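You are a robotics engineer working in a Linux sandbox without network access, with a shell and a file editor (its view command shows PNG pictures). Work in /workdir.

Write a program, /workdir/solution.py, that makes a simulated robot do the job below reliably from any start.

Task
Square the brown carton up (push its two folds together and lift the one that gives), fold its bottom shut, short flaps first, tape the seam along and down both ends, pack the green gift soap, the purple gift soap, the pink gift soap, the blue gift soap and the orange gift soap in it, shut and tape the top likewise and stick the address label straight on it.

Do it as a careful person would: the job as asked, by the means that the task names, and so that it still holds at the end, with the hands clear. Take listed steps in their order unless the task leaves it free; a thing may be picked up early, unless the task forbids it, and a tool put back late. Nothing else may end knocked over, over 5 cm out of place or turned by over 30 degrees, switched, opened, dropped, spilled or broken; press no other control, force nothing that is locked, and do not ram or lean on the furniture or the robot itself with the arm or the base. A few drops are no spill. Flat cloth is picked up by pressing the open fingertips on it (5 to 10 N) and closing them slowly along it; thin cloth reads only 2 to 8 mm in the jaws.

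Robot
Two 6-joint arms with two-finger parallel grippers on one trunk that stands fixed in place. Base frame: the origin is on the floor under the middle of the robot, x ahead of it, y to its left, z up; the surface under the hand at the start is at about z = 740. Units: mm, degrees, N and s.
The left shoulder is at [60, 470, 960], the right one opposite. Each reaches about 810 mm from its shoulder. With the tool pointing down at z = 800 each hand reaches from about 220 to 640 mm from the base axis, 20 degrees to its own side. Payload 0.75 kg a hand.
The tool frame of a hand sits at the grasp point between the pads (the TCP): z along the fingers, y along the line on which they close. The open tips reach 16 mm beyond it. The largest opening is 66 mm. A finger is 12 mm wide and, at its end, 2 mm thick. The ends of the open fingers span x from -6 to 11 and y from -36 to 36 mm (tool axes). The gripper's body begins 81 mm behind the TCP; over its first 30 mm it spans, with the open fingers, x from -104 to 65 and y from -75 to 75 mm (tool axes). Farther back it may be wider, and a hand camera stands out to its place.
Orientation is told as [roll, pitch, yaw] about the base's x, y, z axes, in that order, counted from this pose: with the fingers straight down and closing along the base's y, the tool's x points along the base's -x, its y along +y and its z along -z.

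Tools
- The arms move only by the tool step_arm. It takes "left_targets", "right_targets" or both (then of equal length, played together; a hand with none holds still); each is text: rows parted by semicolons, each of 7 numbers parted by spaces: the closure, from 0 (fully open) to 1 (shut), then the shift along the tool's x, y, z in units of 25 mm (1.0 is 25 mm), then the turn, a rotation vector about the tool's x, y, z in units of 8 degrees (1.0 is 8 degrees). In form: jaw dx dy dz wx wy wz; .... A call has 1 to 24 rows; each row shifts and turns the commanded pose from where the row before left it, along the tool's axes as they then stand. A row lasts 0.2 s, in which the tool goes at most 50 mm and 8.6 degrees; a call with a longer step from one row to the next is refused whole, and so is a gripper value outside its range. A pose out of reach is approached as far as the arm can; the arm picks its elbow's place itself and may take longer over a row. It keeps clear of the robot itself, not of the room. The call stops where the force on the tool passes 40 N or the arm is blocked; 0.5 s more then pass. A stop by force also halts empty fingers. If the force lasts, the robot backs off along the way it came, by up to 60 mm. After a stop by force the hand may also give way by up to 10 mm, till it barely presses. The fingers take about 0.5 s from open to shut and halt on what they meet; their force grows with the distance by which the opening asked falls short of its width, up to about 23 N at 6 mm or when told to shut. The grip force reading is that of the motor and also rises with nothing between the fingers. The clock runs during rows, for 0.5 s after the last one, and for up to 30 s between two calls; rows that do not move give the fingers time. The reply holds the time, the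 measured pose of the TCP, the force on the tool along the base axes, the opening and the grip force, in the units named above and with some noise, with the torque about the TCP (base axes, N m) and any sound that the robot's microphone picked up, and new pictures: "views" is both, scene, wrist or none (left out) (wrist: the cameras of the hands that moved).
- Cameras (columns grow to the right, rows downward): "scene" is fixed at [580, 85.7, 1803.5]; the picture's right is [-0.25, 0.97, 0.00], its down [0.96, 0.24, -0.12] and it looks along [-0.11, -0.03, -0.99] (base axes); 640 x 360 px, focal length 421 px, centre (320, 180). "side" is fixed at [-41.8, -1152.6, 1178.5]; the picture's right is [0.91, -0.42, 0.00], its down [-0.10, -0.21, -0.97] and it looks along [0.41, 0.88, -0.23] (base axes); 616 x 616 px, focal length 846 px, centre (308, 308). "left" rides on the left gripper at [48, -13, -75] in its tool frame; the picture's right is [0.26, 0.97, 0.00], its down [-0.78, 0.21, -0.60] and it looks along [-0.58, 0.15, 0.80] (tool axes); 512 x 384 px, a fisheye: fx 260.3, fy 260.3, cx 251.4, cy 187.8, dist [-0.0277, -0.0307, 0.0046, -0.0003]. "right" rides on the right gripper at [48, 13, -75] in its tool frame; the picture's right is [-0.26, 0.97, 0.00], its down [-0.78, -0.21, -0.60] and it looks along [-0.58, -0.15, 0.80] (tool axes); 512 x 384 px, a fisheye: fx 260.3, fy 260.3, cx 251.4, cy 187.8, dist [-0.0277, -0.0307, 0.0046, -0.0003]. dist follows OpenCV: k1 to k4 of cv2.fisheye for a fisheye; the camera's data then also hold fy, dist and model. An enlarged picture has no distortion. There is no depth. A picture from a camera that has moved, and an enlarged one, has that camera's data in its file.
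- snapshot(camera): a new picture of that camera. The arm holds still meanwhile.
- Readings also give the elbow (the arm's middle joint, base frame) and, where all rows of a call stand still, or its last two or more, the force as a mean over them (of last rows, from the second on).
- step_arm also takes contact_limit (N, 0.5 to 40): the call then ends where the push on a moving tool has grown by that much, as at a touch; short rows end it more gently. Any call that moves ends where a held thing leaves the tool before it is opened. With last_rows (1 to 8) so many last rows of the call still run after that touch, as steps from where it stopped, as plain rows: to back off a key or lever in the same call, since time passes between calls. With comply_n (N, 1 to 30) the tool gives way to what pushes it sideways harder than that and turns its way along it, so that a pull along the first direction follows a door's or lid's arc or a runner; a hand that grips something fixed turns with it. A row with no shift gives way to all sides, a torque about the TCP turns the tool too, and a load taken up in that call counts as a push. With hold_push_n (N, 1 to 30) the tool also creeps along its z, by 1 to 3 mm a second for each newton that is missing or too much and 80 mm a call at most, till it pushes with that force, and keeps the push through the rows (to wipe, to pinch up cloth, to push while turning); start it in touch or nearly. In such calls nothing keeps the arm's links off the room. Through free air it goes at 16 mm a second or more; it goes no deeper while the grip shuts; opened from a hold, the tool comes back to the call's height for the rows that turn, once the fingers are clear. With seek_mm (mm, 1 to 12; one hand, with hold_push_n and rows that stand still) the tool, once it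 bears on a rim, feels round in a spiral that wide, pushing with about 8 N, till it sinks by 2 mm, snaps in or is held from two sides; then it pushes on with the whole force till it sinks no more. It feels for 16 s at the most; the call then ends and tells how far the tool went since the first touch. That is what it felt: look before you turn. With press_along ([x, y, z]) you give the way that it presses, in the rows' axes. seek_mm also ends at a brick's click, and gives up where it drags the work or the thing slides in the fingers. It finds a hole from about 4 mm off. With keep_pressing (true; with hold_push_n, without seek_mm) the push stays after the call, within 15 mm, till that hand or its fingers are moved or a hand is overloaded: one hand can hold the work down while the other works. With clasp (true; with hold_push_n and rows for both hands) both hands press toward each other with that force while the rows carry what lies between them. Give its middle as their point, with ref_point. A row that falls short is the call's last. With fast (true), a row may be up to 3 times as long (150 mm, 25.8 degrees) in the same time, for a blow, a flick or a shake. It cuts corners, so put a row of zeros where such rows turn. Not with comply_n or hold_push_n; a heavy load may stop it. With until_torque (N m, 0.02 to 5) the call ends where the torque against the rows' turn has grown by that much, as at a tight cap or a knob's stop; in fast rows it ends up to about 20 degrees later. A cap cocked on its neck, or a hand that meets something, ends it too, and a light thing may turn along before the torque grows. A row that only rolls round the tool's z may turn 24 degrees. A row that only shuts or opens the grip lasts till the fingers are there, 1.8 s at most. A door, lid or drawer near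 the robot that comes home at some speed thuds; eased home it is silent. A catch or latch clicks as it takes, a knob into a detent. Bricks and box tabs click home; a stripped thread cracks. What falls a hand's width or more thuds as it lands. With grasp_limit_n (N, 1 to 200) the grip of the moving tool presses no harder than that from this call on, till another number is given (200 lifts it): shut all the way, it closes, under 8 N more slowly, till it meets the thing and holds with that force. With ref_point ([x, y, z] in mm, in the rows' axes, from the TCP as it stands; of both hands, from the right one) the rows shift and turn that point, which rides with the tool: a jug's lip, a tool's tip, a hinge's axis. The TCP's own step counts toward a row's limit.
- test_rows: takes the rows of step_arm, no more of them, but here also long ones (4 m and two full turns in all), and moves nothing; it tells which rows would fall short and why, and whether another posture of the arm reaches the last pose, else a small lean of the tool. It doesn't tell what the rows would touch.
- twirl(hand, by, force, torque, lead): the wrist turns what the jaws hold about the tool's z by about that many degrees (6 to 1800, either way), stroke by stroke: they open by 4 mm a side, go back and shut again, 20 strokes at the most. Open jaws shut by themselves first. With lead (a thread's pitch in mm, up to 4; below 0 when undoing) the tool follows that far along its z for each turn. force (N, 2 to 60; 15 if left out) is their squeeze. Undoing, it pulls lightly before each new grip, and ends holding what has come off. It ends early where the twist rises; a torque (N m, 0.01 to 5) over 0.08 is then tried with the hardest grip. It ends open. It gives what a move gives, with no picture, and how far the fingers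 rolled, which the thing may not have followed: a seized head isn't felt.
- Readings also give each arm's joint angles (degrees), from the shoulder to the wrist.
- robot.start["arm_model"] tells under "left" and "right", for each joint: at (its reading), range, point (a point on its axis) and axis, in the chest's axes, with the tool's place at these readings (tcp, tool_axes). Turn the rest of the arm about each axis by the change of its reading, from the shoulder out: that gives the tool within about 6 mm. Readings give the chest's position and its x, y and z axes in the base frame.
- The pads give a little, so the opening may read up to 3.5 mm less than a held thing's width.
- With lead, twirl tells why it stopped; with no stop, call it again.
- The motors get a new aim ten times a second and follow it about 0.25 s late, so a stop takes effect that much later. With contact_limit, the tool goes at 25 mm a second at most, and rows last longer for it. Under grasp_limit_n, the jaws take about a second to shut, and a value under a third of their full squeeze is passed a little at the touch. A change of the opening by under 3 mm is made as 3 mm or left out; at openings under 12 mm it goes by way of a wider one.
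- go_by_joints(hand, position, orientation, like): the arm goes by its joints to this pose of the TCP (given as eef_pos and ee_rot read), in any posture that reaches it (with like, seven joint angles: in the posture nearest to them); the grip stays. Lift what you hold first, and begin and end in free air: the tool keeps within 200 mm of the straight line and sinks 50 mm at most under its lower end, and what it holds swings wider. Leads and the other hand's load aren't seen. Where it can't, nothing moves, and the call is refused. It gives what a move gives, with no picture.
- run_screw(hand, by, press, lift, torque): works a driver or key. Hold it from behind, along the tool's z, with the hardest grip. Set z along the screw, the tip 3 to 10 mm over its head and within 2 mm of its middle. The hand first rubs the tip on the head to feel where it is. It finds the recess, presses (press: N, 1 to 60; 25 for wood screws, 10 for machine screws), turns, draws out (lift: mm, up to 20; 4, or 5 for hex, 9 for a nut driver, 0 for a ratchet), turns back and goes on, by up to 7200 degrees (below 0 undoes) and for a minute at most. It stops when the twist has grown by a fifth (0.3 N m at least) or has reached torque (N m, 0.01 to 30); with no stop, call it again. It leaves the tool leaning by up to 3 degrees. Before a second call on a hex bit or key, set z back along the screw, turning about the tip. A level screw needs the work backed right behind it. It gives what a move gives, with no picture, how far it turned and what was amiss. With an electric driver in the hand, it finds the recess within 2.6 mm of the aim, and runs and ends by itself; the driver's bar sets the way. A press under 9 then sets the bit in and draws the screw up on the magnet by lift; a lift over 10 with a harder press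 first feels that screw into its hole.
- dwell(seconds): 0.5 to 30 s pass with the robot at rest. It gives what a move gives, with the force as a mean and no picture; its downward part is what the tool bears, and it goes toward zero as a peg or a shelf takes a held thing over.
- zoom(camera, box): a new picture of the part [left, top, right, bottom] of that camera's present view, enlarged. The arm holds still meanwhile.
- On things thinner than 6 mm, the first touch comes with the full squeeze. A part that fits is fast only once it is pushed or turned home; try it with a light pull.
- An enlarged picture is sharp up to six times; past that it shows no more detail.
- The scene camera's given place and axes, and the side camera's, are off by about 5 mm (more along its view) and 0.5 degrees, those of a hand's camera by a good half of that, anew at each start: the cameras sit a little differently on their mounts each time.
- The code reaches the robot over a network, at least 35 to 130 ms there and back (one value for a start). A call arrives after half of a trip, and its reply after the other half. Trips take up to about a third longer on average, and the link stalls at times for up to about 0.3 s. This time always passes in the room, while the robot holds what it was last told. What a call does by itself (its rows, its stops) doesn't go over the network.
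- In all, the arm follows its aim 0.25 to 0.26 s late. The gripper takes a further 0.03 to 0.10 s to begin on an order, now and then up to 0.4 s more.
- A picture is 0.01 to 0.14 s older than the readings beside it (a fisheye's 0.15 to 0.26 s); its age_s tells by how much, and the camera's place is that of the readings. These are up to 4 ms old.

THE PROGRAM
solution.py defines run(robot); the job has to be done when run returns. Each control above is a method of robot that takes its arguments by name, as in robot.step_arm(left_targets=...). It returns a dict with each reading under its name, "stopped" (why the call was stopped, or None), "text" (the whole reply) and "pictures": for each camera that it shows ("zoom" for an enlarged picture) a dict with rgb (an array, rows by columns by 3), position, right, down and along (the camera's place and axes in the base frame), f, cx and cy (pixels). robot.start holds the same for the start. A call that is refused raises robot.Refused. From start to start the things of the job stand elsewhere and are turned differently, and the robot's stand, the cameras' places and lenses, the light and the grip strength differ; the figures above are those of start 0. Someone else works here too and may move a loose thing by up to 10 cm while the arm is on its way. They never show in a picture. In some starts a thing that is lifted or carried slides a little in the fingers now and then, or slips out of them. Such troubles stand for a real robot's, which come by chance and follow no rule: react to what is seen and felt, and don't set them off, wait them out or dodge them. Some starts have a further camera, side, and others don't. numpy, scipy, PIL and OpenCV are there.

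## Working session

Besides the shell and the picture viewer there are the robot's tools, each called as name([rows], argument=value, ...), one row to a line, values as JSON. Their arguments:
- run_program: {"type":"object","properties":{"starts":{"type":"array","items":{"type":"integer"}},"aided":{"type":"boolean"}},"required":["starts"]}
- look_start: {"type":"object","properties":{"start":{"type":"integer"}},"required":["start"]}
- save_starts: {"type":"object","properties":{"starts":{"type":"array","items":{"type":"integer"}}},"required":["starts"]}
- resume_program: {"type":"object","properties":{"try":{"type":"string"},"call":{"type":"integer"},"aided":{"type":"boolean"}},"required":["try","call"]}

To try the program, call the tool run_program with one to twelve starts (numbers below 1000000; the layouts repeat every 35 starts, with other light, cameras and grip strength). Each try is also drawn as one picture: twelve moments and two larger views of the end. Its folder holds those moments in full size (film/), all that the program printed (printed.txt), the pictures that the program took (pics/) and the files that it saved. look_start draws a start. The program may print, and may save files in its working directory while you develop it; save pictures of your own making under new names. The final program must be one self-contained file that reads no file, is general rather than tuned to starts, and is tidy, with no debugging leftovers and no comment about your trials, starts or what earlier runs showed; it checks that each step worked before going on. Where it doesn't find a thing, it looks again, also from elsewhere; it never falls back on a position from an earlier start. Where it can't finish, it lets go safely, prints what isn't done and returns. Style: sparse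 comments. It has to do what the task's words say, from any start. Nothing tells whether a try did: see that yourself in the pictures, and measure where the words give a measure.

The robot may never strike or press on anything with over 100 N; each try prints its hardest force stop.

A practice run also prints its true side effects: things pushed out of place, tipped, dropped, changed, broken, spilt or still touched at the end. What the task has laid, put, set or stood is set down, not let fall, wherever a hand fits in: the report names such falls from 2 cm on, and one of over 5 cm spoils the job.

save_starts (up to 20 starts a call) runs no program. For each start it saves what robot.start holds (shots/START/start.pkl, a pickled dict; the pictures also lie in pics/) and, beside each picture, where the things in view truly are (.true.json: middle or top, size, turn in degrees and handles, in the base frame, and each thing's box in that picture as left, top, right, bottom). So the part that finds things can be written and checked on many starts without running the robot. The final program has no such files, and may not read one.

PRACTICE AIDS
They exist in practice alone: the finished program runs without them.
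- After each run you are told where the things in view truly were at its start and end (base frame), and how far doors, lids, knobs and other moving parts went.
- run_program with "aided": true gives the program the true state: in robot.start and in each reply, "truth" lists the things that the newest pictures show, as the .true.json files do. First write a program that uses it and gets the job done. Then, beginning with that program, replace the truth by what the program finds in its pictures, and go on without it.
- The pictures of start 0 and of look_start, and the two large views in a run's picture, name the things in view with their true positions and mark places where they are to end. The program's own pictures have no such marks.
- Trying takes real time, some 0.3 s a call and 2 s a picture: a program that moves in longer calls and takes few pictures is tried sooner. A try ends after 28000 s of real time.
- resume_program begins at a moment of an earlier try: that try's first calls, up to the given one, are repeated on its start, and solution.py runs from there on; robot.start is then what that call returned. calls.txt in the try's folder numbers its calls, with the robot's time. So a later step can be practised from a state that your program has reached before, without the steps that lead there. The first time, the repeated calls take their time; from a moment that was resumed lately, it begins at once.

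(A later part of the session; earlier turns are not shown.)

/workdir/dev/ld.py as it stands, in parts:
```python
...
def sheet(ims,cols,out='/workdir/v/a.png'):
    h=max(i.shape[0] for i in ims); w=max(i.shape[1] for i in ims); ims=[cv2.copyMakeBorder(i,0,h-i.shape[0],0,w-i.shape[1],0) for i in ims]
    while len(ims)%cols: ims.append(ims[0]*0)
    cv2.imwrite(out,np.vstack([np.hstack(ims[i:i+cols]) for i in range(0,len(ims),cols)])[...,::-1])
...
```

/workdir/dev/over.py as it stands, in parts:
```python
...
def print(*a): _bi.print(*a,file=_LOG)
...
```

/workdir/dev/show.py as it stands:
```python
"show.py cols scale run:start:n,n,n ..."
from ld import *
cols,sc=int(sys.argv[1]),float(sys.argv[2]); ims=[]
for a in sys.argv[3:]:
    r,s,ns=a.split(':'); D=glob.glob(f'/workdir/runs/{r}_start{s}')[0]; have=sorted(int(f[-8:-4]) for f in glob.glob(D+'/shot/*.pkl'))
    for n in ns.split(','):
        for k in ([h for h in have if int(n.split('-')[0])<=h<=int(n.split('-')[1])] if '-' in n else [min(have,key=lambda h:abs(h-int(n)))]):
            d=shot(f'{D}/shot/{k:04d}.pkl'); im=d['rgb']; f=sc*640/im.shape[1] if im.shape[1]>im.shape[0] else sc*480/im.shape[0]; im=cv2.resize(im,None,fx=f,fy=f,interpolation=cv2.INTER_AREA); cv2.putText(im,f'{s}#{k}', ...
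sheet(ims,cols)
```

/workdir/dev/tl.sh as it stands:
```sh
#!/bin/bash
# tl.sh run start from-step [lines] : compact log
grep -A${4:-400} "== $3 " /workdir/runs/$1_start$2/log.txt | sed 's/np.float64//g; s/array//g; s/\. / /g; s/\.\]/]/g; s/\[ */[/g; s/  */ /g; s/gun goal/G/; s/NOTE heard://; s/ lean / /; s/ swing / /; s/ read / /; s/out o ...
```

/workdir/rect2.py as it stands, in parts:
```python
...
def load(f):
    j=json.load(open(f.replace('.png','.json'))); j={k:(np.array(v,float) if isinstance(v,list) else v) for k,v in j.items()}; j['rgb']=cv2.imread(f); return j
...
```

run_program(starts=[64,67,42,68,61], aided=true)

```text
start 64: the program ran to its end; ended at 155 s after 89 calls; force stops 0; side effects: none; picture: runs/114_start64/film.png
truly, at the start (base frame, mm): brown carton middle [423.0, -14.0, 742.0], turned -90.0 degrees; green gift soap middle [287.0, 333.0, 764.0], turned -88.0 degrees; brown carton inside top [384.0, -14.0, 818.0], turned -90.0 degrees; purple gift soap middle [285.0, 223.0, 764.0], turned -95.0 degrees; pink gift soap middle [372.0, 331.0, 764.0], turned -93.0 degrees; blue gift soap middle [370.0, 221.0, 764.0], turned -86.0 degrees; orange gift soap middle [456.0, 275.0, 764.0], turned -89.0 degrees; address label middle [318.0, -480.0, 824.0], turned -91.0 degrees; brown carton front bottom flap middle [339.0, -14.0, 742.0], turned to 0.0 degrees (shut 90.0, open 0.0); brown carton left bottom flap middle [343.0, 21.0, 748.0], turned to 0.0 degrees (shut 90.0, open 0.0); brown carton back bottom flap middle [340.0, -164.0, 751.0], turned to 0.0 degrees (shut 90.0, open 0.0); brown carton left wall middle [423.0, 21.0, 748.0], turned to 2.0 degrees (shut 90.0, open 0.0); brown carton back wall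 middle [424.0, -164.0, 751.0], turned to 178.0 degrees (shut 90.0, open 0.0); brown carton left top flap middle [503.0, 21.0, 748.0], turned to 0.0 degrees (shut 90.0, open 0.0); brown carton front top flap middle [507.0, -14.0, 742.0], turned to 0.0 degrees (shut 90.0, open 0.0); brown carton back top flap middle [507.0, -164.0, 751.0], turned to 0.0 degrees (shut 90.0, open 0.0)
truly, at the end (base frame, mm): brown carton middle [434.0, 16.0, 742.0], turned -83.0 degrees; green gift soap middle [287.0, 333.0, 764.0], turned -88.0 degrees; brown carton inside top [394.0, 11.0, 819.0], turned -83.0 degrees; purple gift soap middle [285.0, 223.0, 764.0], turned -95.0 degrees; pink gift soap middle [372.0, 331.0, 764.0], turned -93.0 degrees; blue gift soap middle [370.0, 221.0, 764.0], turned -86.0 degrees; orange gift soap middle [456.0, 275.0, 764.0], turned -89.0 degrees; address label middle [318.0, -480.0, 824.0], turned -91.0 degrees; brown carton front bottom flap middle [350.0, 5.0, 742.0], turned to -0.0 degrees (shut 90.0, open 0.0); brown carton left bottom flap middle [350.0, 41.0, 748.0], turned to 0.4 degrees (shut 90.0, open 0.0); brown carton back bottom flap middle [369.0, -143.0, 751.0], turned to 0.0 degrees (shut 90.0, open 0.0); brown carton left wall middle [429.0, 51.0, 748.0], turned to 2.0 degrees (shut 90.0, open 0.0); brown carton right bottom flap middle [377.0, -178.0, 744.0], turned to 0.0 degrees (shut 90.0, open 0.0); brown carton back wall middle [452.0, -133.0, 751.0], turned to 178.0 degrees (shut 90.0, open 0.0); brown carton left top flap middle [509.0, 61.0, 748.0], turned to 0.0 degrees (shut 90.0, open 0.0); brown carton front top flap middle [517.0, 26.0, 742.0], turned to 0.0 degrees (shut 90.0, open 0.0)
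truly, parts that move: brown carton front bottom flap turns from 90 (shut) to 0 (open) degrees: 0 at the start, 0 to 0 on the way, -0 at the end; brown carton left bottom flap turns from 90 (shut) to 0 (open) degrees: 0 at the start, 0 to 0.4 on the way, 0.4 at the end; brown carton back bottom flap turns from 90 (shut) to 0 (open) degrees: 0 at the start, 0 to 0 on the way, 0 at the end; brown carton left wall turns from 90 (shut) to 0 (open) degrees: 2 at the start, 2 to 2 on the way, 2 at the end; brown carton back wall turns from 90 (shut) to 0 (open) degrees: 178 at the start, 178 to 178 on the way, 178 at the end; brown carton left top flap turns from 90 (shut) to 0 (open) degrees: 0 at the start, 0 to 0 on the way, 0 at the end; brown carton front top flap turns from 90 (shut) to 0 (open) degrees: 0 at the start, 0 to 0 on the way, 0 at the end; brown carton back top flap turns from 90 (shut) to 0 (open) degrees: 0 at the start, 0 to 0 on the way, 0 at the end

start 67: the program ran to its end; ended at 226 s after 113 calls; force stops 0; side effects: soap board was pushed out of place; picture: runs/114_start67/film.png
truly, at the start (base frame, mm): brown carton middle [394.0, 62.0, 742.0], turned -86.0 degrees; green gift soap middle [302.0, 261.0, 764.0], turned -6.0 degrees; brown carton inside top [354.0, 59.0, 818.0], turned -86.0 degrees; purple gift soap middle [410.0, 245.0, 764.0], turned -13.0 degrees; pink gift soap middle [314.0, 345.0, 764.0], turned -11.0 degrees; blue gift soap middle [423.0, 329.0, 764.0], turned -4.0 degrees; orange gift soap middle [382.0, 421.0, 764.0], turned -7.0 degrees; address label middle [319.0, -400.0, 824.0], turned -91.0 degrees; brown carton front bottom flap middle [310.0, 56.0, 742.0], turned to 0.0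 degrees (shut 90.0, open 0.0); brown carton left bottom flap middle [311.0, 91.0, 748.0], turned to 0.0 degrees (shut 90.0, open 0.0); brown carton back bottom flap middle [322.0, -94.0, 751.0], turned to 0.0 degrees (shut 90.0, open 0.0); brown carton left wall middle [391.0, 97.0, 748.0], turned to 2.0 degrees (shut 90.0, open 0.0); brown carton back wall middle [405.0, -87.0, 751.0], turned to 178.0 degrees (shut 90.0, open 0.0); brown carton left top flap middle [471.0, 103.0, 748.0], turned to 0.0 degrees (shut 90.0, open 0.0); brown carton front top flap middle [477.0, 69.0, 742.0], turned to 0.0 degrees (shut 90.0, open 0.0); brown carton back top flap middle [489.0, -81.0, 751.0], turned to -0.0 degrees (shut 90.0, open 0.0)
truly, at the end (base frame, mm): brown carton middle [475.0, 206.0, 742.0], turned -98.0 degrees; green gift soap middle [322.0, 382.0, 764.0], turned 0.0 degrees; brown carton inside top [436.0, 212.0, 819.0], turned -98.0 degrees; purple gift soap middle [432.0, 376.0, 764.0], turned -7.0 degrees; pink gift soap middle [327.0, 467.0, 764.0], turned -5.0 degrees; blue gift soap middle [436.0, 461.0, 764.0], turned 2.0 degrees; orange gift soap middle [386.0, 549.0, 764.0], turned -1.0 degrees; address label middle [319.0, -400.0, 824.0], turned -91.0 degrees
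truly, parts that move: brown carton front bottom flap turns from 90 (shut) to 0 (open) degrees: 0 at the start, -1.4 to 0.3 on the way, -0.1 at the end; brown carton left bottom flap turns from 90 (shut) to 0 (open) degrees: 0 at the start, 0 to 3.2 on the way, 0.8 at the end; brown carton back bottom flap turns from 90 (shut) to 0 (open) degrees: 0 at the start, -0.6 to 0 on the way, -0.5 at the end; brown carton left wall turns from 90 (shut) to 0 (open) degrees: 2 at the start, 2 to 46.3 on the way, 9.6 at the end; brown carton back wall turns from 90 (shut) to 0 (open) degrees: 178 at the start, 133.8 to 178 on the way, 170.4 at the end; brown carton left top flap turns from 90 (shut) to 0 (open) degrees: 0 at the start, 0 to 0 on the way, 0 at the end; brown carton front top flap turns from 90 (shut) to 0 (open) degrees: 0 at the start, 0 to 0.8 on the way, 0.7 at the end; brown carton back top flap turns from 90 (shut) to 0 (open) degrees: -0 at the start, -1.3 to -0 on the way, -1.1 at the end

start 42: the program ran to its end; ended at 542 s after 338 calls; force stops 0; side effects: none; picture: runs/114_start42/film.png
truly, at the start (base frame, mm): brown carton middle [411.0, 112.0, 742.0], turned -91.0 degrees; green gift soap middle [371.0, 313.0, 764.0], turned -2.0 degrees; brown carton inside top [371.0, 113.0, 818.0], turned -91.0 degrees; purple gift soap middle [481.0, 304.0, 764.0], turned -9.0 degrees; pink gift soap middle [378.0, 398.0, 764.0], turned -7.0 degrees; blue gift soap middle [488.0, 388.0, 764.0], turned 0.0 degrees; orange gift soap middle [441.0, 478.0, 764.0], turned -3.0 degrees; address label middle [374.0, -345.0, 824.0], turned -90.0 degrees; brown carton back bottom flap middle [324.0, -36.0, 751.0], turned to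 0.0 degrees (shut 90.0, open 0.0); brown carton front bottom flap middle [327.0, 114.0, 742.0], turned to 0.0 degrees (shut 90.0, open 0.0); brown carton right bottom flap middle [327.0, -72.0, 744.0], turned to -0.0 degrees (shut 90.0, open 0.0); brown carton left bottom flap middle [332.0, 149.0, 748.0], turned to 0.0 degrees (shut 90.0, open 0.0); brown carton back wall middle [408.0, -38.0, 751.0], turned to 178.0 degrees (shut 90.0, open 0.0); soap board middle [433.0, 393.0, 744.0], turned -5.0 degrees; brown carton left wall middle [412.0, 147.0, 748.0], turned to 2.0 degrees (shut 90.0, open 0.0); brown carton back top flap middle [492.0, -40.0, 751.0], turned to 0.0 degrees (shut 90.0, open 0.0)
truly, at the end (base frame, mm): brown carton middle [336.0, -48.0, 861.0], turned -37.0 degrees; green gift soap middle [371.0, 313.0, 764.0], turned -2.0 degrees; brown carton inside top [382.0, 14.0, 901.0], turned -37.0 degrees; purple gift soap middle [481.0, 309.0, 764.0], turned -5.0 degrees; pink gift soap middle [378.0, 398.0, 764.0], turned -7.0 degrees; blue gift soap middle [488.0, 388.0, 764.0], turned 0.0 degrees; orange gift soap middle [441.0, 478.0, 764.0], turned -3.0 degrees; address label middle [374.0, -345.0, 824.0], turned -90.0 degrees; brown carton back bottom flap middle [409.0, 42.0, 907.0], turned to 90.3 degrees (shut 90.0, open 0.0); brown carton left bottom flap middle [324.0, 55.0, 901.0], turned to 93.4 degrees (shut 90.0, open 0.0); brown carton back wall middle [432.0, 72.0, 861.0], turned to 92.4 degrees (shut 90.0, open 0.0); brown carton front bottom flap middle [359.0, -17.0, 907.0], turned to 90.3 degrees (shut 90.0, open 0.0); brown carton right bottom flap middle [444.0, -31.0, 903.0], turned to 90.1 degrees (shut 90.0, open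 0.0); brown carton left wall middle [294.0, 79.0, 861.0], turned to 87.6 degrees (shut 90.0, open 0.0); brown carton right wall middle [474.0, -54.0, 861.0], turned to 87.6 degrees (shut 90.0, open 0.0); brown carton back top flap middle [431.0, 71.0, 778.0], turned to 1.7 degrees (shut 90.0, open 0.0)
truly, parts that move: brown carton back bottom flap turns from 90 (shut) to 0 (open) degrees: 0 at the start, -1.7 to 90.4 on the way, 90.3 at the end; brown carton front bottom flap turns from 90 (shut) to 0 (open) degrees: 0 at the start, -8.3 to 90.4 on the way, 90.3 at the end; brown carton right bottom flap turns from 90 (shut) to 0 (open) degrees: -0 at the start, -0 to 149.7 on the way, 90.1 at the end; brown carton left bottom flap turns from 90 (shut) to 0 (open) degrees: 0 at the start, 0 to 155.8 on the way, 93.4 at the end; brown carton back wall turns from 90 (shut) to 0 (open) degrees: 178 at the start, 45 to 178 on the way, 92.4 at the end; brown carton left wall turns from 90 (shut) to 0 (open) degrees: 2 at the start, 2 to 135 on the way, 87.6 at the end; brown carton back top flap turns from 90 (shut) to 0 (open) degrees: 0 at the start, 0 to 1.7 on the way, 1.7 at the end; brown carton left top flap turns from 90 (shut) to 0 (open) degrees: 0 at the start, 0 to 1.4 on the way, 1.3 at the end

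start 68: the program ran to its end; ended at 272 s after 136 calls; force stops 0; side effects: soap board was pushed out of place; picture: runs/114_start68/film.png
truly, at the start (base frame, mm): brown carton middle [475.0, 168.0, 742.0], turned -76.0 degrees; green gift soap middle [423.0, 378.0, 764.0], turned -2.0 degrees; brown carton inside top [436.0, 159.0, 818.0], turned -76.0 degrees; purple gift soap middle [532.0, 369.0, 764.0], turned -9.0 degrees; pink gift soap middle [429.0, 462.0, 764.0], turned -7.0 degrees; blue gift soap middle [539.0, 454.0, 764.0], turned 0.0 degrees; orange gift soap middle [491.0, 543.0, 764.0], turned -3.0 degrees; address label middle [416.0, -311.0, 824.0], turned -90.0 degrees; brown carton back bottom flap middle [430.0, 2.0, 751.0], turned to 0.0 degrees (shut 90.0, open 0.0); brown carton front bottom flap middle [393.0, 148.0, 742.0], turned to 0.0 degrees (shut 90.0, open 0.0); brown carton back wall middle [511.0, 23.0, 751.0], turned to 178.0 degrees (shut 90.0, open 0.0); brown carton left bottom flap middle [389.0, 183.0, 748.0], turned to 0.0 degrees (shut 90.0, open 0.0); brown carton left wall middle [466.0, 202.0, 748.0], turned to 2.0 degrees (shut 90.0, open 0.0); brown carton back top flap middle [592.0, 43.0, 751.0], turned to 0.0 degrees (shut 90.0, open 0.0); red tape gun middle [504.0, -185.0, 778.0], turned 0.0 degrees; brown carton front top flap middle [556.0, 188.0, 742.0], turned to 0.0 degrees (shut 90.0, open 0.0)
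truly, at the end (base frame, mm): brown carton middle [512.0, 290.0, 742.0], turned -98.0 degrees; green gift soap middle [448.0, 469.0, 764.0], turned -6.0 degrees; brown carton inside top [472.0, 296.0, 818.0], turned -98.0 degrees; purple gift soap middle [556.0, 452.0, 764.0], turned -13.0 degrees; pink gift soap middle [461.0, 553.0, 764.0], turned -11.0 degrees; blue gift soap middle [569.0, 536.0, 764.0], turned -4.0 degrees; orange gift soap middle [528.0, 629.0, 764.0], turned -7.0 degrees; address label middle [416.0, -311.0, 824.0], turned -90.0 degrees
truly, parts that move: brown carton back bottom flap turns from 90 (shut) to 0 (open) degrees: 0 at the start, -1.7 to 0.1 on the way, -1 at the end; brown carton front bottom flap turns from 90 (shut) to 0 (open) degrees: 0 at the start, -1 to 0.4 on the way, 0.4 at the end; brown carton back wall turns from 90 (shut) to 0 (open) degrees: 178 at the start, 133.2 to 178 on the way, 171.5 at the end; brown carton left bottom flap turns from 90 (shut) to 0 (open) degrees: 0 at the start, -0.9 to 0.4 on the way, -0.9 at the end; brown carton left wall turns from 90 (shut) to 0 (open) degrees: 2 at the start, 2 to 46.9 on the way, 8.5 at the end; brown carton back top flap turns from 90 (shut) to 0 (open) degrees: 0 at the start, 0 to 0 on the way, 0 at the end; brown carton front top flap turns from 90 (shut) to 0 (open) degrees: 0 at the start, 0 to 0.8 on the way, 0.3 at the end; brown carton left top flap turns from 90 (shut) to 0 (open) degrees: 0 at the start, 0 to 1 on the way, 0.4 at the end

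start 61: the program ran to its end; ended at 515 s after 318 calls; force stops 0; side effects: none; picture: runs/114_start61/film.png
truly, at the start (base frame, mm): brown carton middle [401.0, 159.0, 742.0], turned -66.0 degrees; green gift soap middle [507.0, 360.0, 764.0], turned 73.0 degrees; brown carton inside top [364.0, 143.0, 818.0], turned -66.0 degrees; purple gift soap middle [545.0, 463.0, 764.0], turned 66.0 degrees; pink gift soap middle [427.0, 389.0, 764.0], turned 68.0 degrees; blue gift soap middle [465.0, 493.0, 764.0], turned 75.0 degrees; orange gift soap middle [366.0, 470.0, 764.0], turned 72.0 degrees; address label middle [365.0, -337.0, 824.0], turned -89.0 degrees; brown carton back bottom flap middle [385.0, -12.0, 751.0], turned to 0.0 degrees (shut 90.0, open 0.0); brown carton right bottom flap middle [403.0, -42.0, 744.0], turned to -0.0 degrees (shut 90.0, open 0.0); brown carton back wall middle [461.0, 22.0, 751.0], turned to 178.0 degrees (shut 90.0, open 0.0); brown carton right wall middle [476.0, -10.0, 744.0], turned to 2.0 degrees (shut 90.0, open 0.0); brown carton front bottom flap middle [324.0, 125.0, 742.0], turned to 0.0 degrees (shut 90.0, open 0.0); brown carton left bottom flap middle [313.0, 159.0, 748.0], turned to 0.0 degrees (shut 90.0, open 0.0); brown carton back top flap middle [538.0, 56.0, 751.0], turned to 0.0 degrees (shut 90.0, open 0.0); brown carton left wall middle [386.0, 191.0, 748.0], turned to 2.0 degrees (shut 90.0, open 0.0)
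truly, at the end (base frame, mm): brown carton middle [335.0, -52.0, 861.0], turned -39.0 degrees; green gift soap middle [507.0, 360.0, 764.0], turned 73.0 degrees; brown carton inside top [382.0, 8.0, 901.0], turned -39.0 degrees; purple gift soap middle [545.0, 463.0, 764.0], turned 66.0 degrees; pink gift soap middle [427.0, 389.0, 764.0], turned 68.0 degrees; blue gift soap middle [465.0, 493.0, 764.0], turned 75.0 degrees; orange gift soap middle [366.0, 470.0, 764.0], turned 72.0 degrees; address label middle [365.0, -337.0, 824.0], turned -89.0 degrees
truly, parts that move: brown carton back bottom flap turns from 90 (shut) to 0 (open) degrees: 0 at the start, -2.1 to 90.3 on the way, 90.3 at the end; brown carton right bottom flap turns from 90 (shut) to 0 (open) degrees: -0 at the start, -0 to 146.8 on the way, 90 at the end; brown carton back wall turns from 90 (shut) to 0 (open) degrees: 178 at the start, 45 to 178 on the way, 92.4 at the end; brown carton right wall turns from 90 (shut) to 0 (open) degrees: 2 at the start, 2 to 135 on the way, 87.6 at the end; brown carton front bottom flap turns from 90 (shut) to 0 (open) degrees: 0 at the start, -4.9 to 90.3 on the way, 90.3 at the end; brown carton left bottom flap turns from 90 (shut) to 0 (open) degrees: 0 at the start, 0 to 155.1 on the way, 92.7 at the end; brown carton back top flap turns from 90 (shut) to 0 (open) degrees: 0 at the start, 0 to 2 on the way, 2 at the end; brown carton left wall turns from 90 (shut) to 0 (open) degrees: 2 at the start, 2 to 135 on the way, 87.6 at the end
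```

```bash
cd /workdir && for s in 64 67 68 42 61; do echo "--- $s"; grep -E "felt|end pin|TROUBLE|NOTE (left|right)" runs/114_start$s/log.txt | cut -c1-230; done; grep -h -E "felt|end pin" runs/11[13]_start{55,59,75,42,61,68}/log.txt | tr '\n' ' ' | sed 's/#[0-9]* //g; s/  */ /g' | cut -c1-1200
```

```text
--- 64
#78 felt left 21.8/4 21.5/4 20.0/4 16.7/5 14.9/6 12.8/6 13.1/5 11.8/6
#80 NOTE left hand out of reach, approached as far as the arm can: row 1 (row 1: the arm would meet the robot's body; short by 17.0 mm and 1.0 degrees)
#84 TROUBLE the finger missed the ledge ['square:1062', 'g:1776', 'pin:1110'] l[324. -16. 757.] gap0.0 r[ 255. -704. 1163.] gap0.0
--- 67
#73 felt left 20.9/4 20.0/6 17.8/5 15.7/5 15.2/6 15.0/8
#79 end pin lz746
#94 felt right 13.9/6 11.8/5 9.9/6 8.5/5 7.4/4 5.1/5 4.0/6 2.4/4 1.9/10 1.8/19
#108 TROUBLE the carton is not square ['square:1066'] l[ 166.  776. 1253.] gap0.0 r[ 295. -657. 1165.] gap65.7
--- 68
#98 felt left 20.7/5 18.2/6 17.8/6 15.3/4 14.7/5 12.8/6 11.9/7 11.8/7
#102 end pin lz743
#117 felt right 14.1/4 13.1/5 11.8/6 9.7/5 8.8/5 6.7/5 5.8/5 3.6/5 3.1/7 3.1/10
#131 TROUBLE the carton is not square ['square:1066'] l[ 160.  780. 1274.] gap0.0 r[ 278. -633. 1133.] gap65.9
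--- 42
#79 felt left 20.9/5 19.5/5 18.0/6 16.2/5 15.0/6 14.6/7 14.4/12
#83 end pin lz746
#96 felt right 14.0/4 12.5/4 11.1/4 9.6/4 8.1/4 6.5/4 5.4/5 4.5/8 4.4/10
#332 TROUBLE the roller has missed the carton ['tape:1223', 'run_tape:1824', 'run_tape:1345', 'roll_on_end:1320'] l[ 414.   80. 1020.] gap0.0 r[ 406. -220.  923.] gap36.7
--- 61
#83 felt left 21.0/4 19.7/5 17.9/5 15.9/5 15.2/5 13.7/5 13.4/8 13.1/11
#87 end pin lz745
#102 felt right 14.6/3 13.3/4 10.5/5 10.0/5 9.0/5 7.3/4 6.1/5 3.4/5 2.5/6 2.6/6
felt left [356.3 44.6 751. ] end pin lz743 felt right [ 363.4 -197.8 741.9] felt left [358.5 43.3 751. ] end pin lz743 felt right [ 369.5 -197.7 741.9] felt left [354.8 73.4 751.1] end pin lz743 felt right [ 364.5 -169.6 740.7] felt right [ 387.6 -277.1 916.1] felt left [353.4 54. 754.1] end pin lz746 felt right [ 357.8 -187.1 743.5] felt left [354.1 119.2 753.6] end pin lz746 felt right [ 363.6 -122.8 744.4] felt left [355.9 116.5 754. ] end pin lz746 felt right [ 363.9 -124.3 743.9] felt left [353.7 126.2 753.3] end pin lz745 felt right [ 366.3 -116. 742.8] felt left [352.6 128.9 752.9] end pin lz745 felt right [ 366.3 -113.9 742.3] felt left [357.5 158.8 751.1] end pin lz743 felt right [362.6 -84.2 742. ] felt right [182.9 246.8 845.1] 
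```

```bash
cd /workdir && dev/tl.sh 114 42 5 | cut -c6-; dev/tl.sh 114 61 5 | grep -v " G " | tr '\n' ' '
```

```text
== 5 tape the bottom t365 real400
followed 5 l at [91 -0 8] lag [1 0 -3] push [3 1 -5]
end hold_shut lz917
glance (([3., 6]), 0)
gap 22.9 N 11.1 lag [-2.7 1.6 -2.1]
gap 21.9 N 20.9 lag [1.5 1 5.9]
end take_gun lz917 rz882
G [-140 2 -42] [-142 2 -45] F0 g21.9 true [-146 2 -48] tool [-1 -6 -1] tilt -49 7 -6
G [-140 2 -42] [-140 3 -44] F0 g21.9 true [-145 2 -49] tool [-1 -7 -1] tilt -50 6 -7
G [-122 2 -42] [-124 4 -44] F0 g21.9 true [-129 5 -47] tool [-2 -5 -0] tilt -50 6 -6
G [-122 2 -42] [-122 3 -41] F4 g22.0 true [-128 2 -47] tool [0 -8 -1] tilt -50 7 -5
G [-122 2 -42] [-122 3 -39] F4 g22.1 true [-128 4 -46] tool [-0 -10 0] tilt -49 7 -5
G [-122 2 -42] [-122 3 -41] F4 g22.1 true [-128 -0 -48] tool [3 -9 -3] tilt -49 7 -3
G [-122 -2 4] [-118 -1 7] F4 g22.6 true [-127 -6 -6] tool [5 -15 -4] tilt -47 8 -1
G [-140 -2 4] [-144 -4 4] F0 g22.4 true [-152 -9 -8] tool [5 -14 -4] tilt -47 9 -4
G [-140 2 -42] [-142 4 -40] F0 g22.4 true [-149 -3 -52] tool [7 -14 -5] tilt -47 9 -2
G [-122 2 -42] [-123 3 -42] F0 g22.4 true [-131 -1 -54] tool [5 -14 -3] tilt -47 8 -1
G [-122 2 -42] [-118 3 -40] F5 g22.6 true [-128 1 -52] tool [3 -15 -2] tilt -47 8 -1
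G [-118 2 -42] [-118 2 -39] F5 g22.6 true [-127 -0 -51] tool [3 -15 -2] tilt -47 8 -1
G [-118 2 -42] [-118 2 -39] F5 g22.6 true [-127 -0 -51] tool [3 -15 -2] tilt -47 8 -1
 rip, rip
G [-118 -2 4] [-113 -1 8] F5 g23.3 true [-127 2 -13] tool [2 -25 2] tilt -43 9 -3
G [-122 -2 14] [-114 -0 18] F2 g23.4 true [-127 -1 -2] tool [3 -23 0] tilt -45 7 -4
G [-124 -3 28] [-124 -3 29] F0 g22.4 true [-132 -3 18] tool [1 -15 1] tilt -47 7 -6
G [-110 -0 30] [-108 1 30] F0 g22.0 true [-113 2 25] tool [1 -8 2] tilt -33 4 -4
G [-92 -0 24] [-89 2 23] F0 g21.9 true [-96 -1 18] tool [4 -8 -1] tilt -21 2 1
 rip
G [-88 -0 11] [-86 3 17] F0 g21.9 true [-88 1 15] tool [2 -3 -1] tilt -24 1 -1
G [-88 -0 11] [-93 -3 5] F4 g23.2 true [-82 -3 14] tool [-2 13 -3] tilt -28 -0 -2
G [-88 -0 5] [-92 -3 5] F4 g23.3 true [-80 -0 14] tool [-4 15 -2] tilt -28 0 -3
G [-88 -0 5] [-92 -3 5] F4 g23.3 true [-80 -0 14] tool [-4 15 -2] tilt -28 0 -3
 rip
G [-60 -0 5] [-69 -3 5] F4 g23.3 true [-57 -5 13] tool [-1 14 -4] tilt -27 0 -1
 rip, rip
G [-15 0 5] [-24 -3 5] F4 g23.3 true [-11 -7 14] tool [0 16 -6] tilt -28 -0 0
 rip
G [30 0 5] [21 -2 5] F4 g23.3 true [35 -6 14] tool [0 16 -6] tilt -28 -0 0
G [30 0 13] [33 -2 12] F2 g22.9 true [43 3 14] tool [-5 11 2] tilt -5 1 -4
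 rip, rip
G [30 -0 11] [35 2 15] F0 g22.3 true [40 -7 14] tool [5 5 -7] tilt 20 1 4
G [30 -0 11] [35 1 13] F4 g21.9 true [33 -10 13] tool [7 -1 -8] tilt 22 -0 4
G [30 0 13] [36 -2 13] F4 g21.9 true [34 -13 14] tool [8 -1 -8] tilt 22 -1 4
G [30 -0 13] [36 -2 13] F4 g21.9 true [34 -13 14] tool [8 -1 -8] tilt 22 -1 4
 rip
G [70 0 13] [72 -2 12] F4 g21.9 true [71 -13 14] tool [7 -0 -8] tilt 24 -1 5
 rip
G [104 -0 13] [106 -2 12] F4 g21.9 true [104 -14 13] tool [8 -1 -8] tilt 28 -1 4
G [122 0 16] [128 1 15] F0 g21.9 true [127 -9 16] tool [7 -1 -8] tilt 33 2 4
G [140 -0 14] [146 -1 9] F0 g21.9 true [148 -13 7] tool [8 1 -10] tilt 41 11 -1
G [140 0 -14] [144 1 -19] F0 g21.9 true [146 -10 -22] tool [7 2 -9] tilt 52 13 2
G [122 -0 -14] [127 2 -15] F0 g21.9 true [129 -8 -17] tool [6 1 -9] tilt 53 13 0
G [122 -0 -14] [119 2 -11] F4 g22.6 true [129 -11 -21] tool [7 11 -13] tilt 50 14 -4
G [119 -0 -14] [116 3 -11] F4 g22.9 true [127 -9 -21] tool [8 12 -14] tilt 49 14 -4
G [116 -0 -14] [115 3 -10] F4 g23.1 true [129 -11 -23] tool [8 16 -15] tilt 48 14 -5
G [115 0 -56] [112 1 -57] F4 g23.4 true [129 -14 -73] tool [9 21 -17] tilt 47 13 -6
G [140 0 -56] [144 -2 -60] F0 g23.5 true [161 -17 -76] tool [9 20 -17] tilt 45 15 -6
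G [140 -0 -14] [144 0 -19] F0 g23.5 true [161 -14 -34] tool [8 19 -18] tilt 45 16 -6
G [122 -0 -14] [125 1 -15] F0 g23.5 true [144 -13 -32] tool [9 21 -18] tilt 45 15 -7
G [122 0 -14] [108 3 -9] F5 g23.8 true [130 -13 -28] tool [9 24 -20] tilt 45 15 -9
G [108 -0 -14] [101 4 -8] F5 g24.6 true [130 -13 -31] tool [10 31 -25] tilt 42 15 -13
 snap
G [101 -0 -14] [100 4 -7] F5 g24.8 true [130 -16 -32] tool [12 32 -28] tilt 42 14 -14
G [101 -0 156] [106 2 153] F0 g24.8 true [135 -19 127] tool [10 34 -28] tilt 41 19 -5
gap 23.4 N 9.0 lag [-1.3 0.2 -1.1]
end put_gun
TROUBLE the roller has missed the carton ['tape:1223', 'run_tape:1824', 'run_tape:1345', 'roll_on_end:1320'] l[414 80 1020] gap0.0 r[406 -220 923
w88 b[90 93 90 90] t[? ? ? ?]
FAILED Trouble('the roller has missed the carton') ['attempt:975', 'told:1800', 'tape:1223', 'run_tape:1824', 'run_tape:1345']
w88 b[90 93 90 90] t[? ? ? 2]
#193 == 5 tape the bottom t359 real386 #202 followed 5 l at [90 -1 9] lag [2 1 -4] push [5 2 -5] #203 end hold_shut lz916 #209 glance (([4., 4]), 0) #219 gap 23.0 N 11.0 lag [-1.1 1.8 -0.9] #222 gap 21.8 N 31.3 lag [2.2 1.1 3.8] #223 end take_gun lz916 rz882 #235  rip #239  rip #251  rip #257  rip #259  rip, rip #261  rip #269  rip #279  rip #281  rip #297  rip #299  snap #305 ends {1, -1} #312 gap 22.1 N 9.8 lag [-2.2 -1.8 -2.5] #315 end put_gun #317 look on its [382 10 52 87 90 90 90 90] moved [0 3 0] true-est [3.3 -3.7 -1 ] -3 w88 b[90 93 90 90] t[? ? 1 ?] #318 taped 1.00 #318 DONE t512 real663 
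```

```bash
cd /workdir && dev/tl.sh 114 61 5 | grep -A22 "G \[104" | cut -c1-110 | head -16; grep -n "G \[140 0 -56\|snap" <(dev/tl.sh 114 42 5) | cut -c1-40; cat dev/t_tail.py | head -30; python3 dev/show.py 4 0.8 114:42:306,309,333 114:61:304
```

```text
#282 G [104 -0 12] [108 -1 12] F4 g21.8 true [108 -6 15] tool [1 -1 -5] tilt 26 2 7
#284 G [122 0 16] [130 1 16] F0 g21.8 true [131 -3 17] tool [1 1 -5] tilt 31 5 8
#286 G [140 0 14] [147 -0 14] F0 g21.8 true [148 -6 15] tool [2 0 -6] tilt 40 14 2
#288 G [140 -0 -14] [146 1 -14] F0 g21.8 true [148 -3 -13] tool [1 -0 -4] tilt 51 17 4
#290 G [122 0 -14] [128 2 -14] F0 g21.8 true [129 -2 -13] tool [1 -0 -4] tilt 52 16 3
#292 G [122 0 -14] [124 2 -9] F4 g22.1 true [129 -4 -13] tool [2 5 -7] tilt 51 16 2
#294 G [124 -0 -14] [124 4 -6] F4 g22.1 true [128 -2 -7] tool [1 2 -6] tilt 51 17 1
#296 G [124 0 -14] [124 4 -6] F4 g22.1 true [128 -2 -7] tool [1 2 -6] tilt 51 17 1
#297  rip
#298 G [124 -0 -56] [123 4 -52] F4 g22.1 true [128 -1 -55] tool [2 4 -6] tilt 51 16 1
#299  snap
#300 G [124 -0 -56] [122 6 -52] F4 g22.1 true [129 -1 -54] tool [2 5 -8] tilt 42 15 -1
#302 G [154 -0 -56] [159 1 -58] F0 g22.1 true [166 -5 -60] tool [2 5 -7] tilt 41 14 -0
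#304 G [154 -0 74] [159 3 74] F0 g22.1 true [164 -4 72] tool [2 4 -7] tilt 39 18 5
#305 ends {1, -1}
#312 gap 22.1 N 9.8 lag [-2.2 -1.8 -2.5]
56:#309 G [140 0 -56] [144 -2 -60] F0 g2
61:#318  snap
"t_tail.py run:start:n,n ... unrolled tape from the close-ups"
from tl import *
ims=[]
for a in sys.argv[1:]:
  r,s,ns=a.split(':'); want=[int(n) for n in ns.split(',')]
  for d,p,e,fr in looks(f'{r}_start{s}'):
    n=int(d['name'][-3:])
    if not any(w%1000-n in (0,1) for w in want): continue
    c,_=e.fitted(Edges(p,e.middle),20,10)
    t=np.arange(-190,190,.85); n=np.arange(-70,70,.85)
    P=c.top+np.clip(t,-112,112)[None,:,None]*c.u+n[:,None,None]*c.n-UP*np.maximum(np.abs(t)-112,0)[None,:,None]
    im=(255*(p.colours(P)/255)**.6).astype(np.uint8); cv2.putText(im,d['name'],(4,16),0,.55,(255,255,0),2)
    for k in (-152,-112,112,152): cv2.line(im,(int((k+190)/.85),0),(int((k+190)/.85),25),(0,255,255),1)
    ims.append(im)
sheet(ims,3)
```

View /workdir/v/a.png

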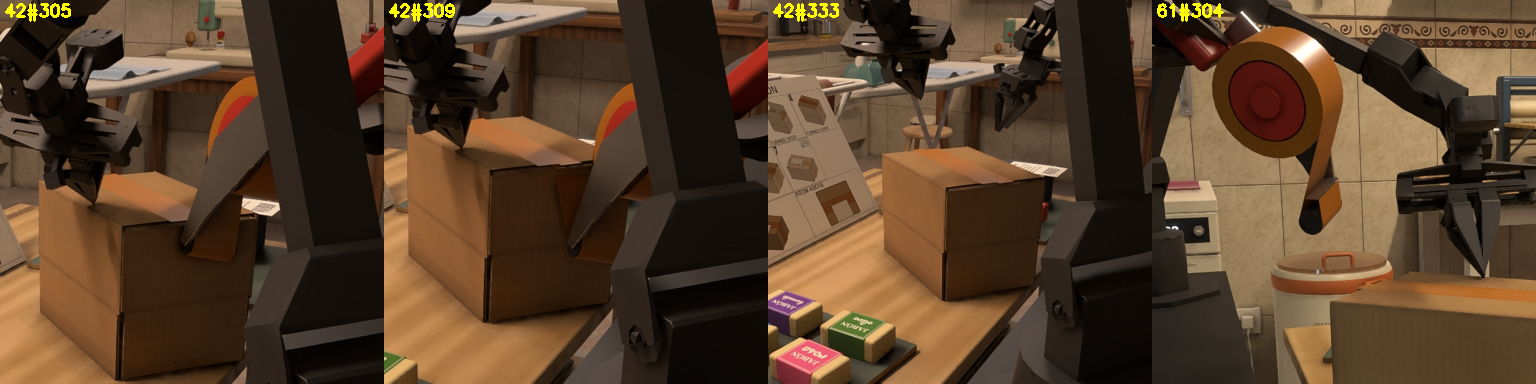

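```bash
cd /workdir && dev/tl.sh 114 61 5 | sed -n '10,20p' | cut -c1-110; python3 dev/show.py 3 0.8 114:61:302,318 113:55:279; python3 - <<'E'
import sys; sys.path.insert(0,'/workdir/dev')
import pickle,glob
d=pickle.load(open('/workdir/runs/114_start61/shot/0318.pkl','rb')); print(d['position']); print([t['name'] for t in d['truth']]); print([t for t in d['truth'] if 'tape' in t['name'] or t['name']=='brown carton'])
E
```

```text
#232 G [-122 1 -42] [-125 2 -46] F0 g21.8 true [-128 3 -48] tool [-2 -3 -0] tilt -51 5 -5
#234 G [-122 1 -42] [-124 2 -45] F4 g21.8 true [-129 0 -50] tool [1 -7 -1] tilt -49 7 -3
#235  rip
#236 G [-124 1 -42] [-124 1 -43] F4 g21.8 true [-128 1 -46] tool [-1 -5 -0] tilt -50 7 -3
#238 G [-124 1 -42] [-124 1 -43] F4 g21.8 true [-128 1 -46] tool [-1 -5 -0] tilt -50 7 -3
#239  rip
#240 G [-124 -1 4] [-124 -2 2] F4 g21.8 true [-128 -4 -1] tool [1 -5 -2] tilt -50 7 -2
#242 G [-128 -2 14] [-116 -2 17] F2 g21.8 true [-120 -3 13] tool [1 -6 -1] tilt -51 6 -3
#244 G [-124 -3 28] [-121 -3 26] F0 g21.8 true [-126 -2 22] tool [-1 -6 -0] tilt -50 6 -4
#246 G [-110 0 30] [-110 4 33] F0 g21.8 true [-114 0 30] tool [3 -5 -3] tilt -33 5 -0
#248 G [-92 0 24] [-91 5 27] F0 g21.8 true [-95 10 26] tool [-4 -4 3] tilt -22 2 -3
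[ 114.9  138.2 1806. ]
['brown carton', 'green gift soap', 'brown carton inside', 'purple gift soap', 'pink gift soap', 'blue gift soap', 'orange gift soap', 'address label']
[{'name': 'brown carton', 'centre': [335.0, -52.0, 861.0], 'size': [220.0, 91.0, 4.0], 'yaw': -39.0, 'tilt': 90, 'foot_top_z': [816.0, 907.0]}]
```

View /workdir/v/a.png

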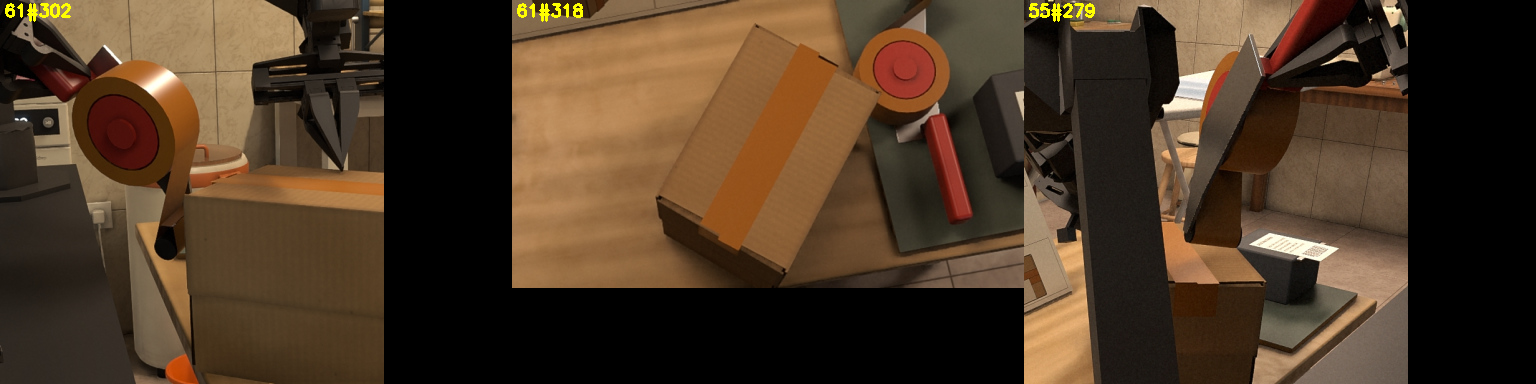

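```bash
cd /workdir && ls runs/114_start68/film | tr '\n' ' '; sed -n 116,126p runs/114_start68/calls.txt | tr '\n' ' '; sed -n 93,102p runs/114_start67/calls.txt | tr '\n' ' '; ls runs/114_start67/film | tr '\n' ' '
```

```text
00_0s.png 01_21s.png 02_42s.png 03_59s.png 04_80s.png 05_101s.png 06_128s.png 07_153s.png 08_181s.png 09_218s.png 10_265s.png 11_272s.png 116 219.1 s step_arm 117 220.0 s step_arm 118 221.9 s step_arm 119 222.9 s step_arm 120 224.0 s step_arm 121 225.7 s step_arm 122 231.2 s step_arm 123 235.5 s step_arm 124 238.8 s step_arm 125 251.4 s dwell 126 254.7 s step_arm 93 171.0 s step_arm 94 171.9 s step_arm 95 173.5 s step_arm 96 174.6 s step_arm 97 175.8 s step_arm 98 177.5 s step_arm 99 183.0 s step_arm 100 187.2 s step_arm 101 190.5 s step_arm 102 203.1 s dwell 00_0s.png 01_21s.png 02_41s.png 03_52s.png 04_74s.png 05_90s.png 06_110s.png 07_133s.png 08_159s.png 09_177s.png 10_216s.png 11_226s.png 
```

```bash
cd /workdir && cat > dev/film.py <<'E'
"film.py cols scale run:start:i,i [crop l,t,r,b]"
from ld import *
cols,sc=int(sys.argv[1]),float(sys.argv[2]); ims=[]
for a in sys.argv[3:]:
    r,s,ns,*c=a.split(':')
    for n in ns.split(','):
        f=glob.glob(f'/workdir/runs/{r}_start{s}/film/{int(n):02d}_*')[0]; im=cv2.imread(f)[...,::-1]; print(im.shape,end='')
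        if c: l,t,rr,b=map(int,c[0].split(',')); im=im[t:b,l:rr]
        im=cv2.resize(im,None,fx=sc,fy=sc,interpolation=cv2.INTER_AREA if sc<1 else cv2.INTER_CUBIC); cv2.putText(im,s+' '+f.split('_')[-1][:-4],(4,16),0,.55,(255,255,0),2); ims.append(im)
sheet(ims,cols)
E
python3 dev/film.py 2 1 114:68:9,10 114:67:9,10
```

```text
(400, 640, 3)(400, 640, 3)(400, 640, 3)(400, 640, 3)
```

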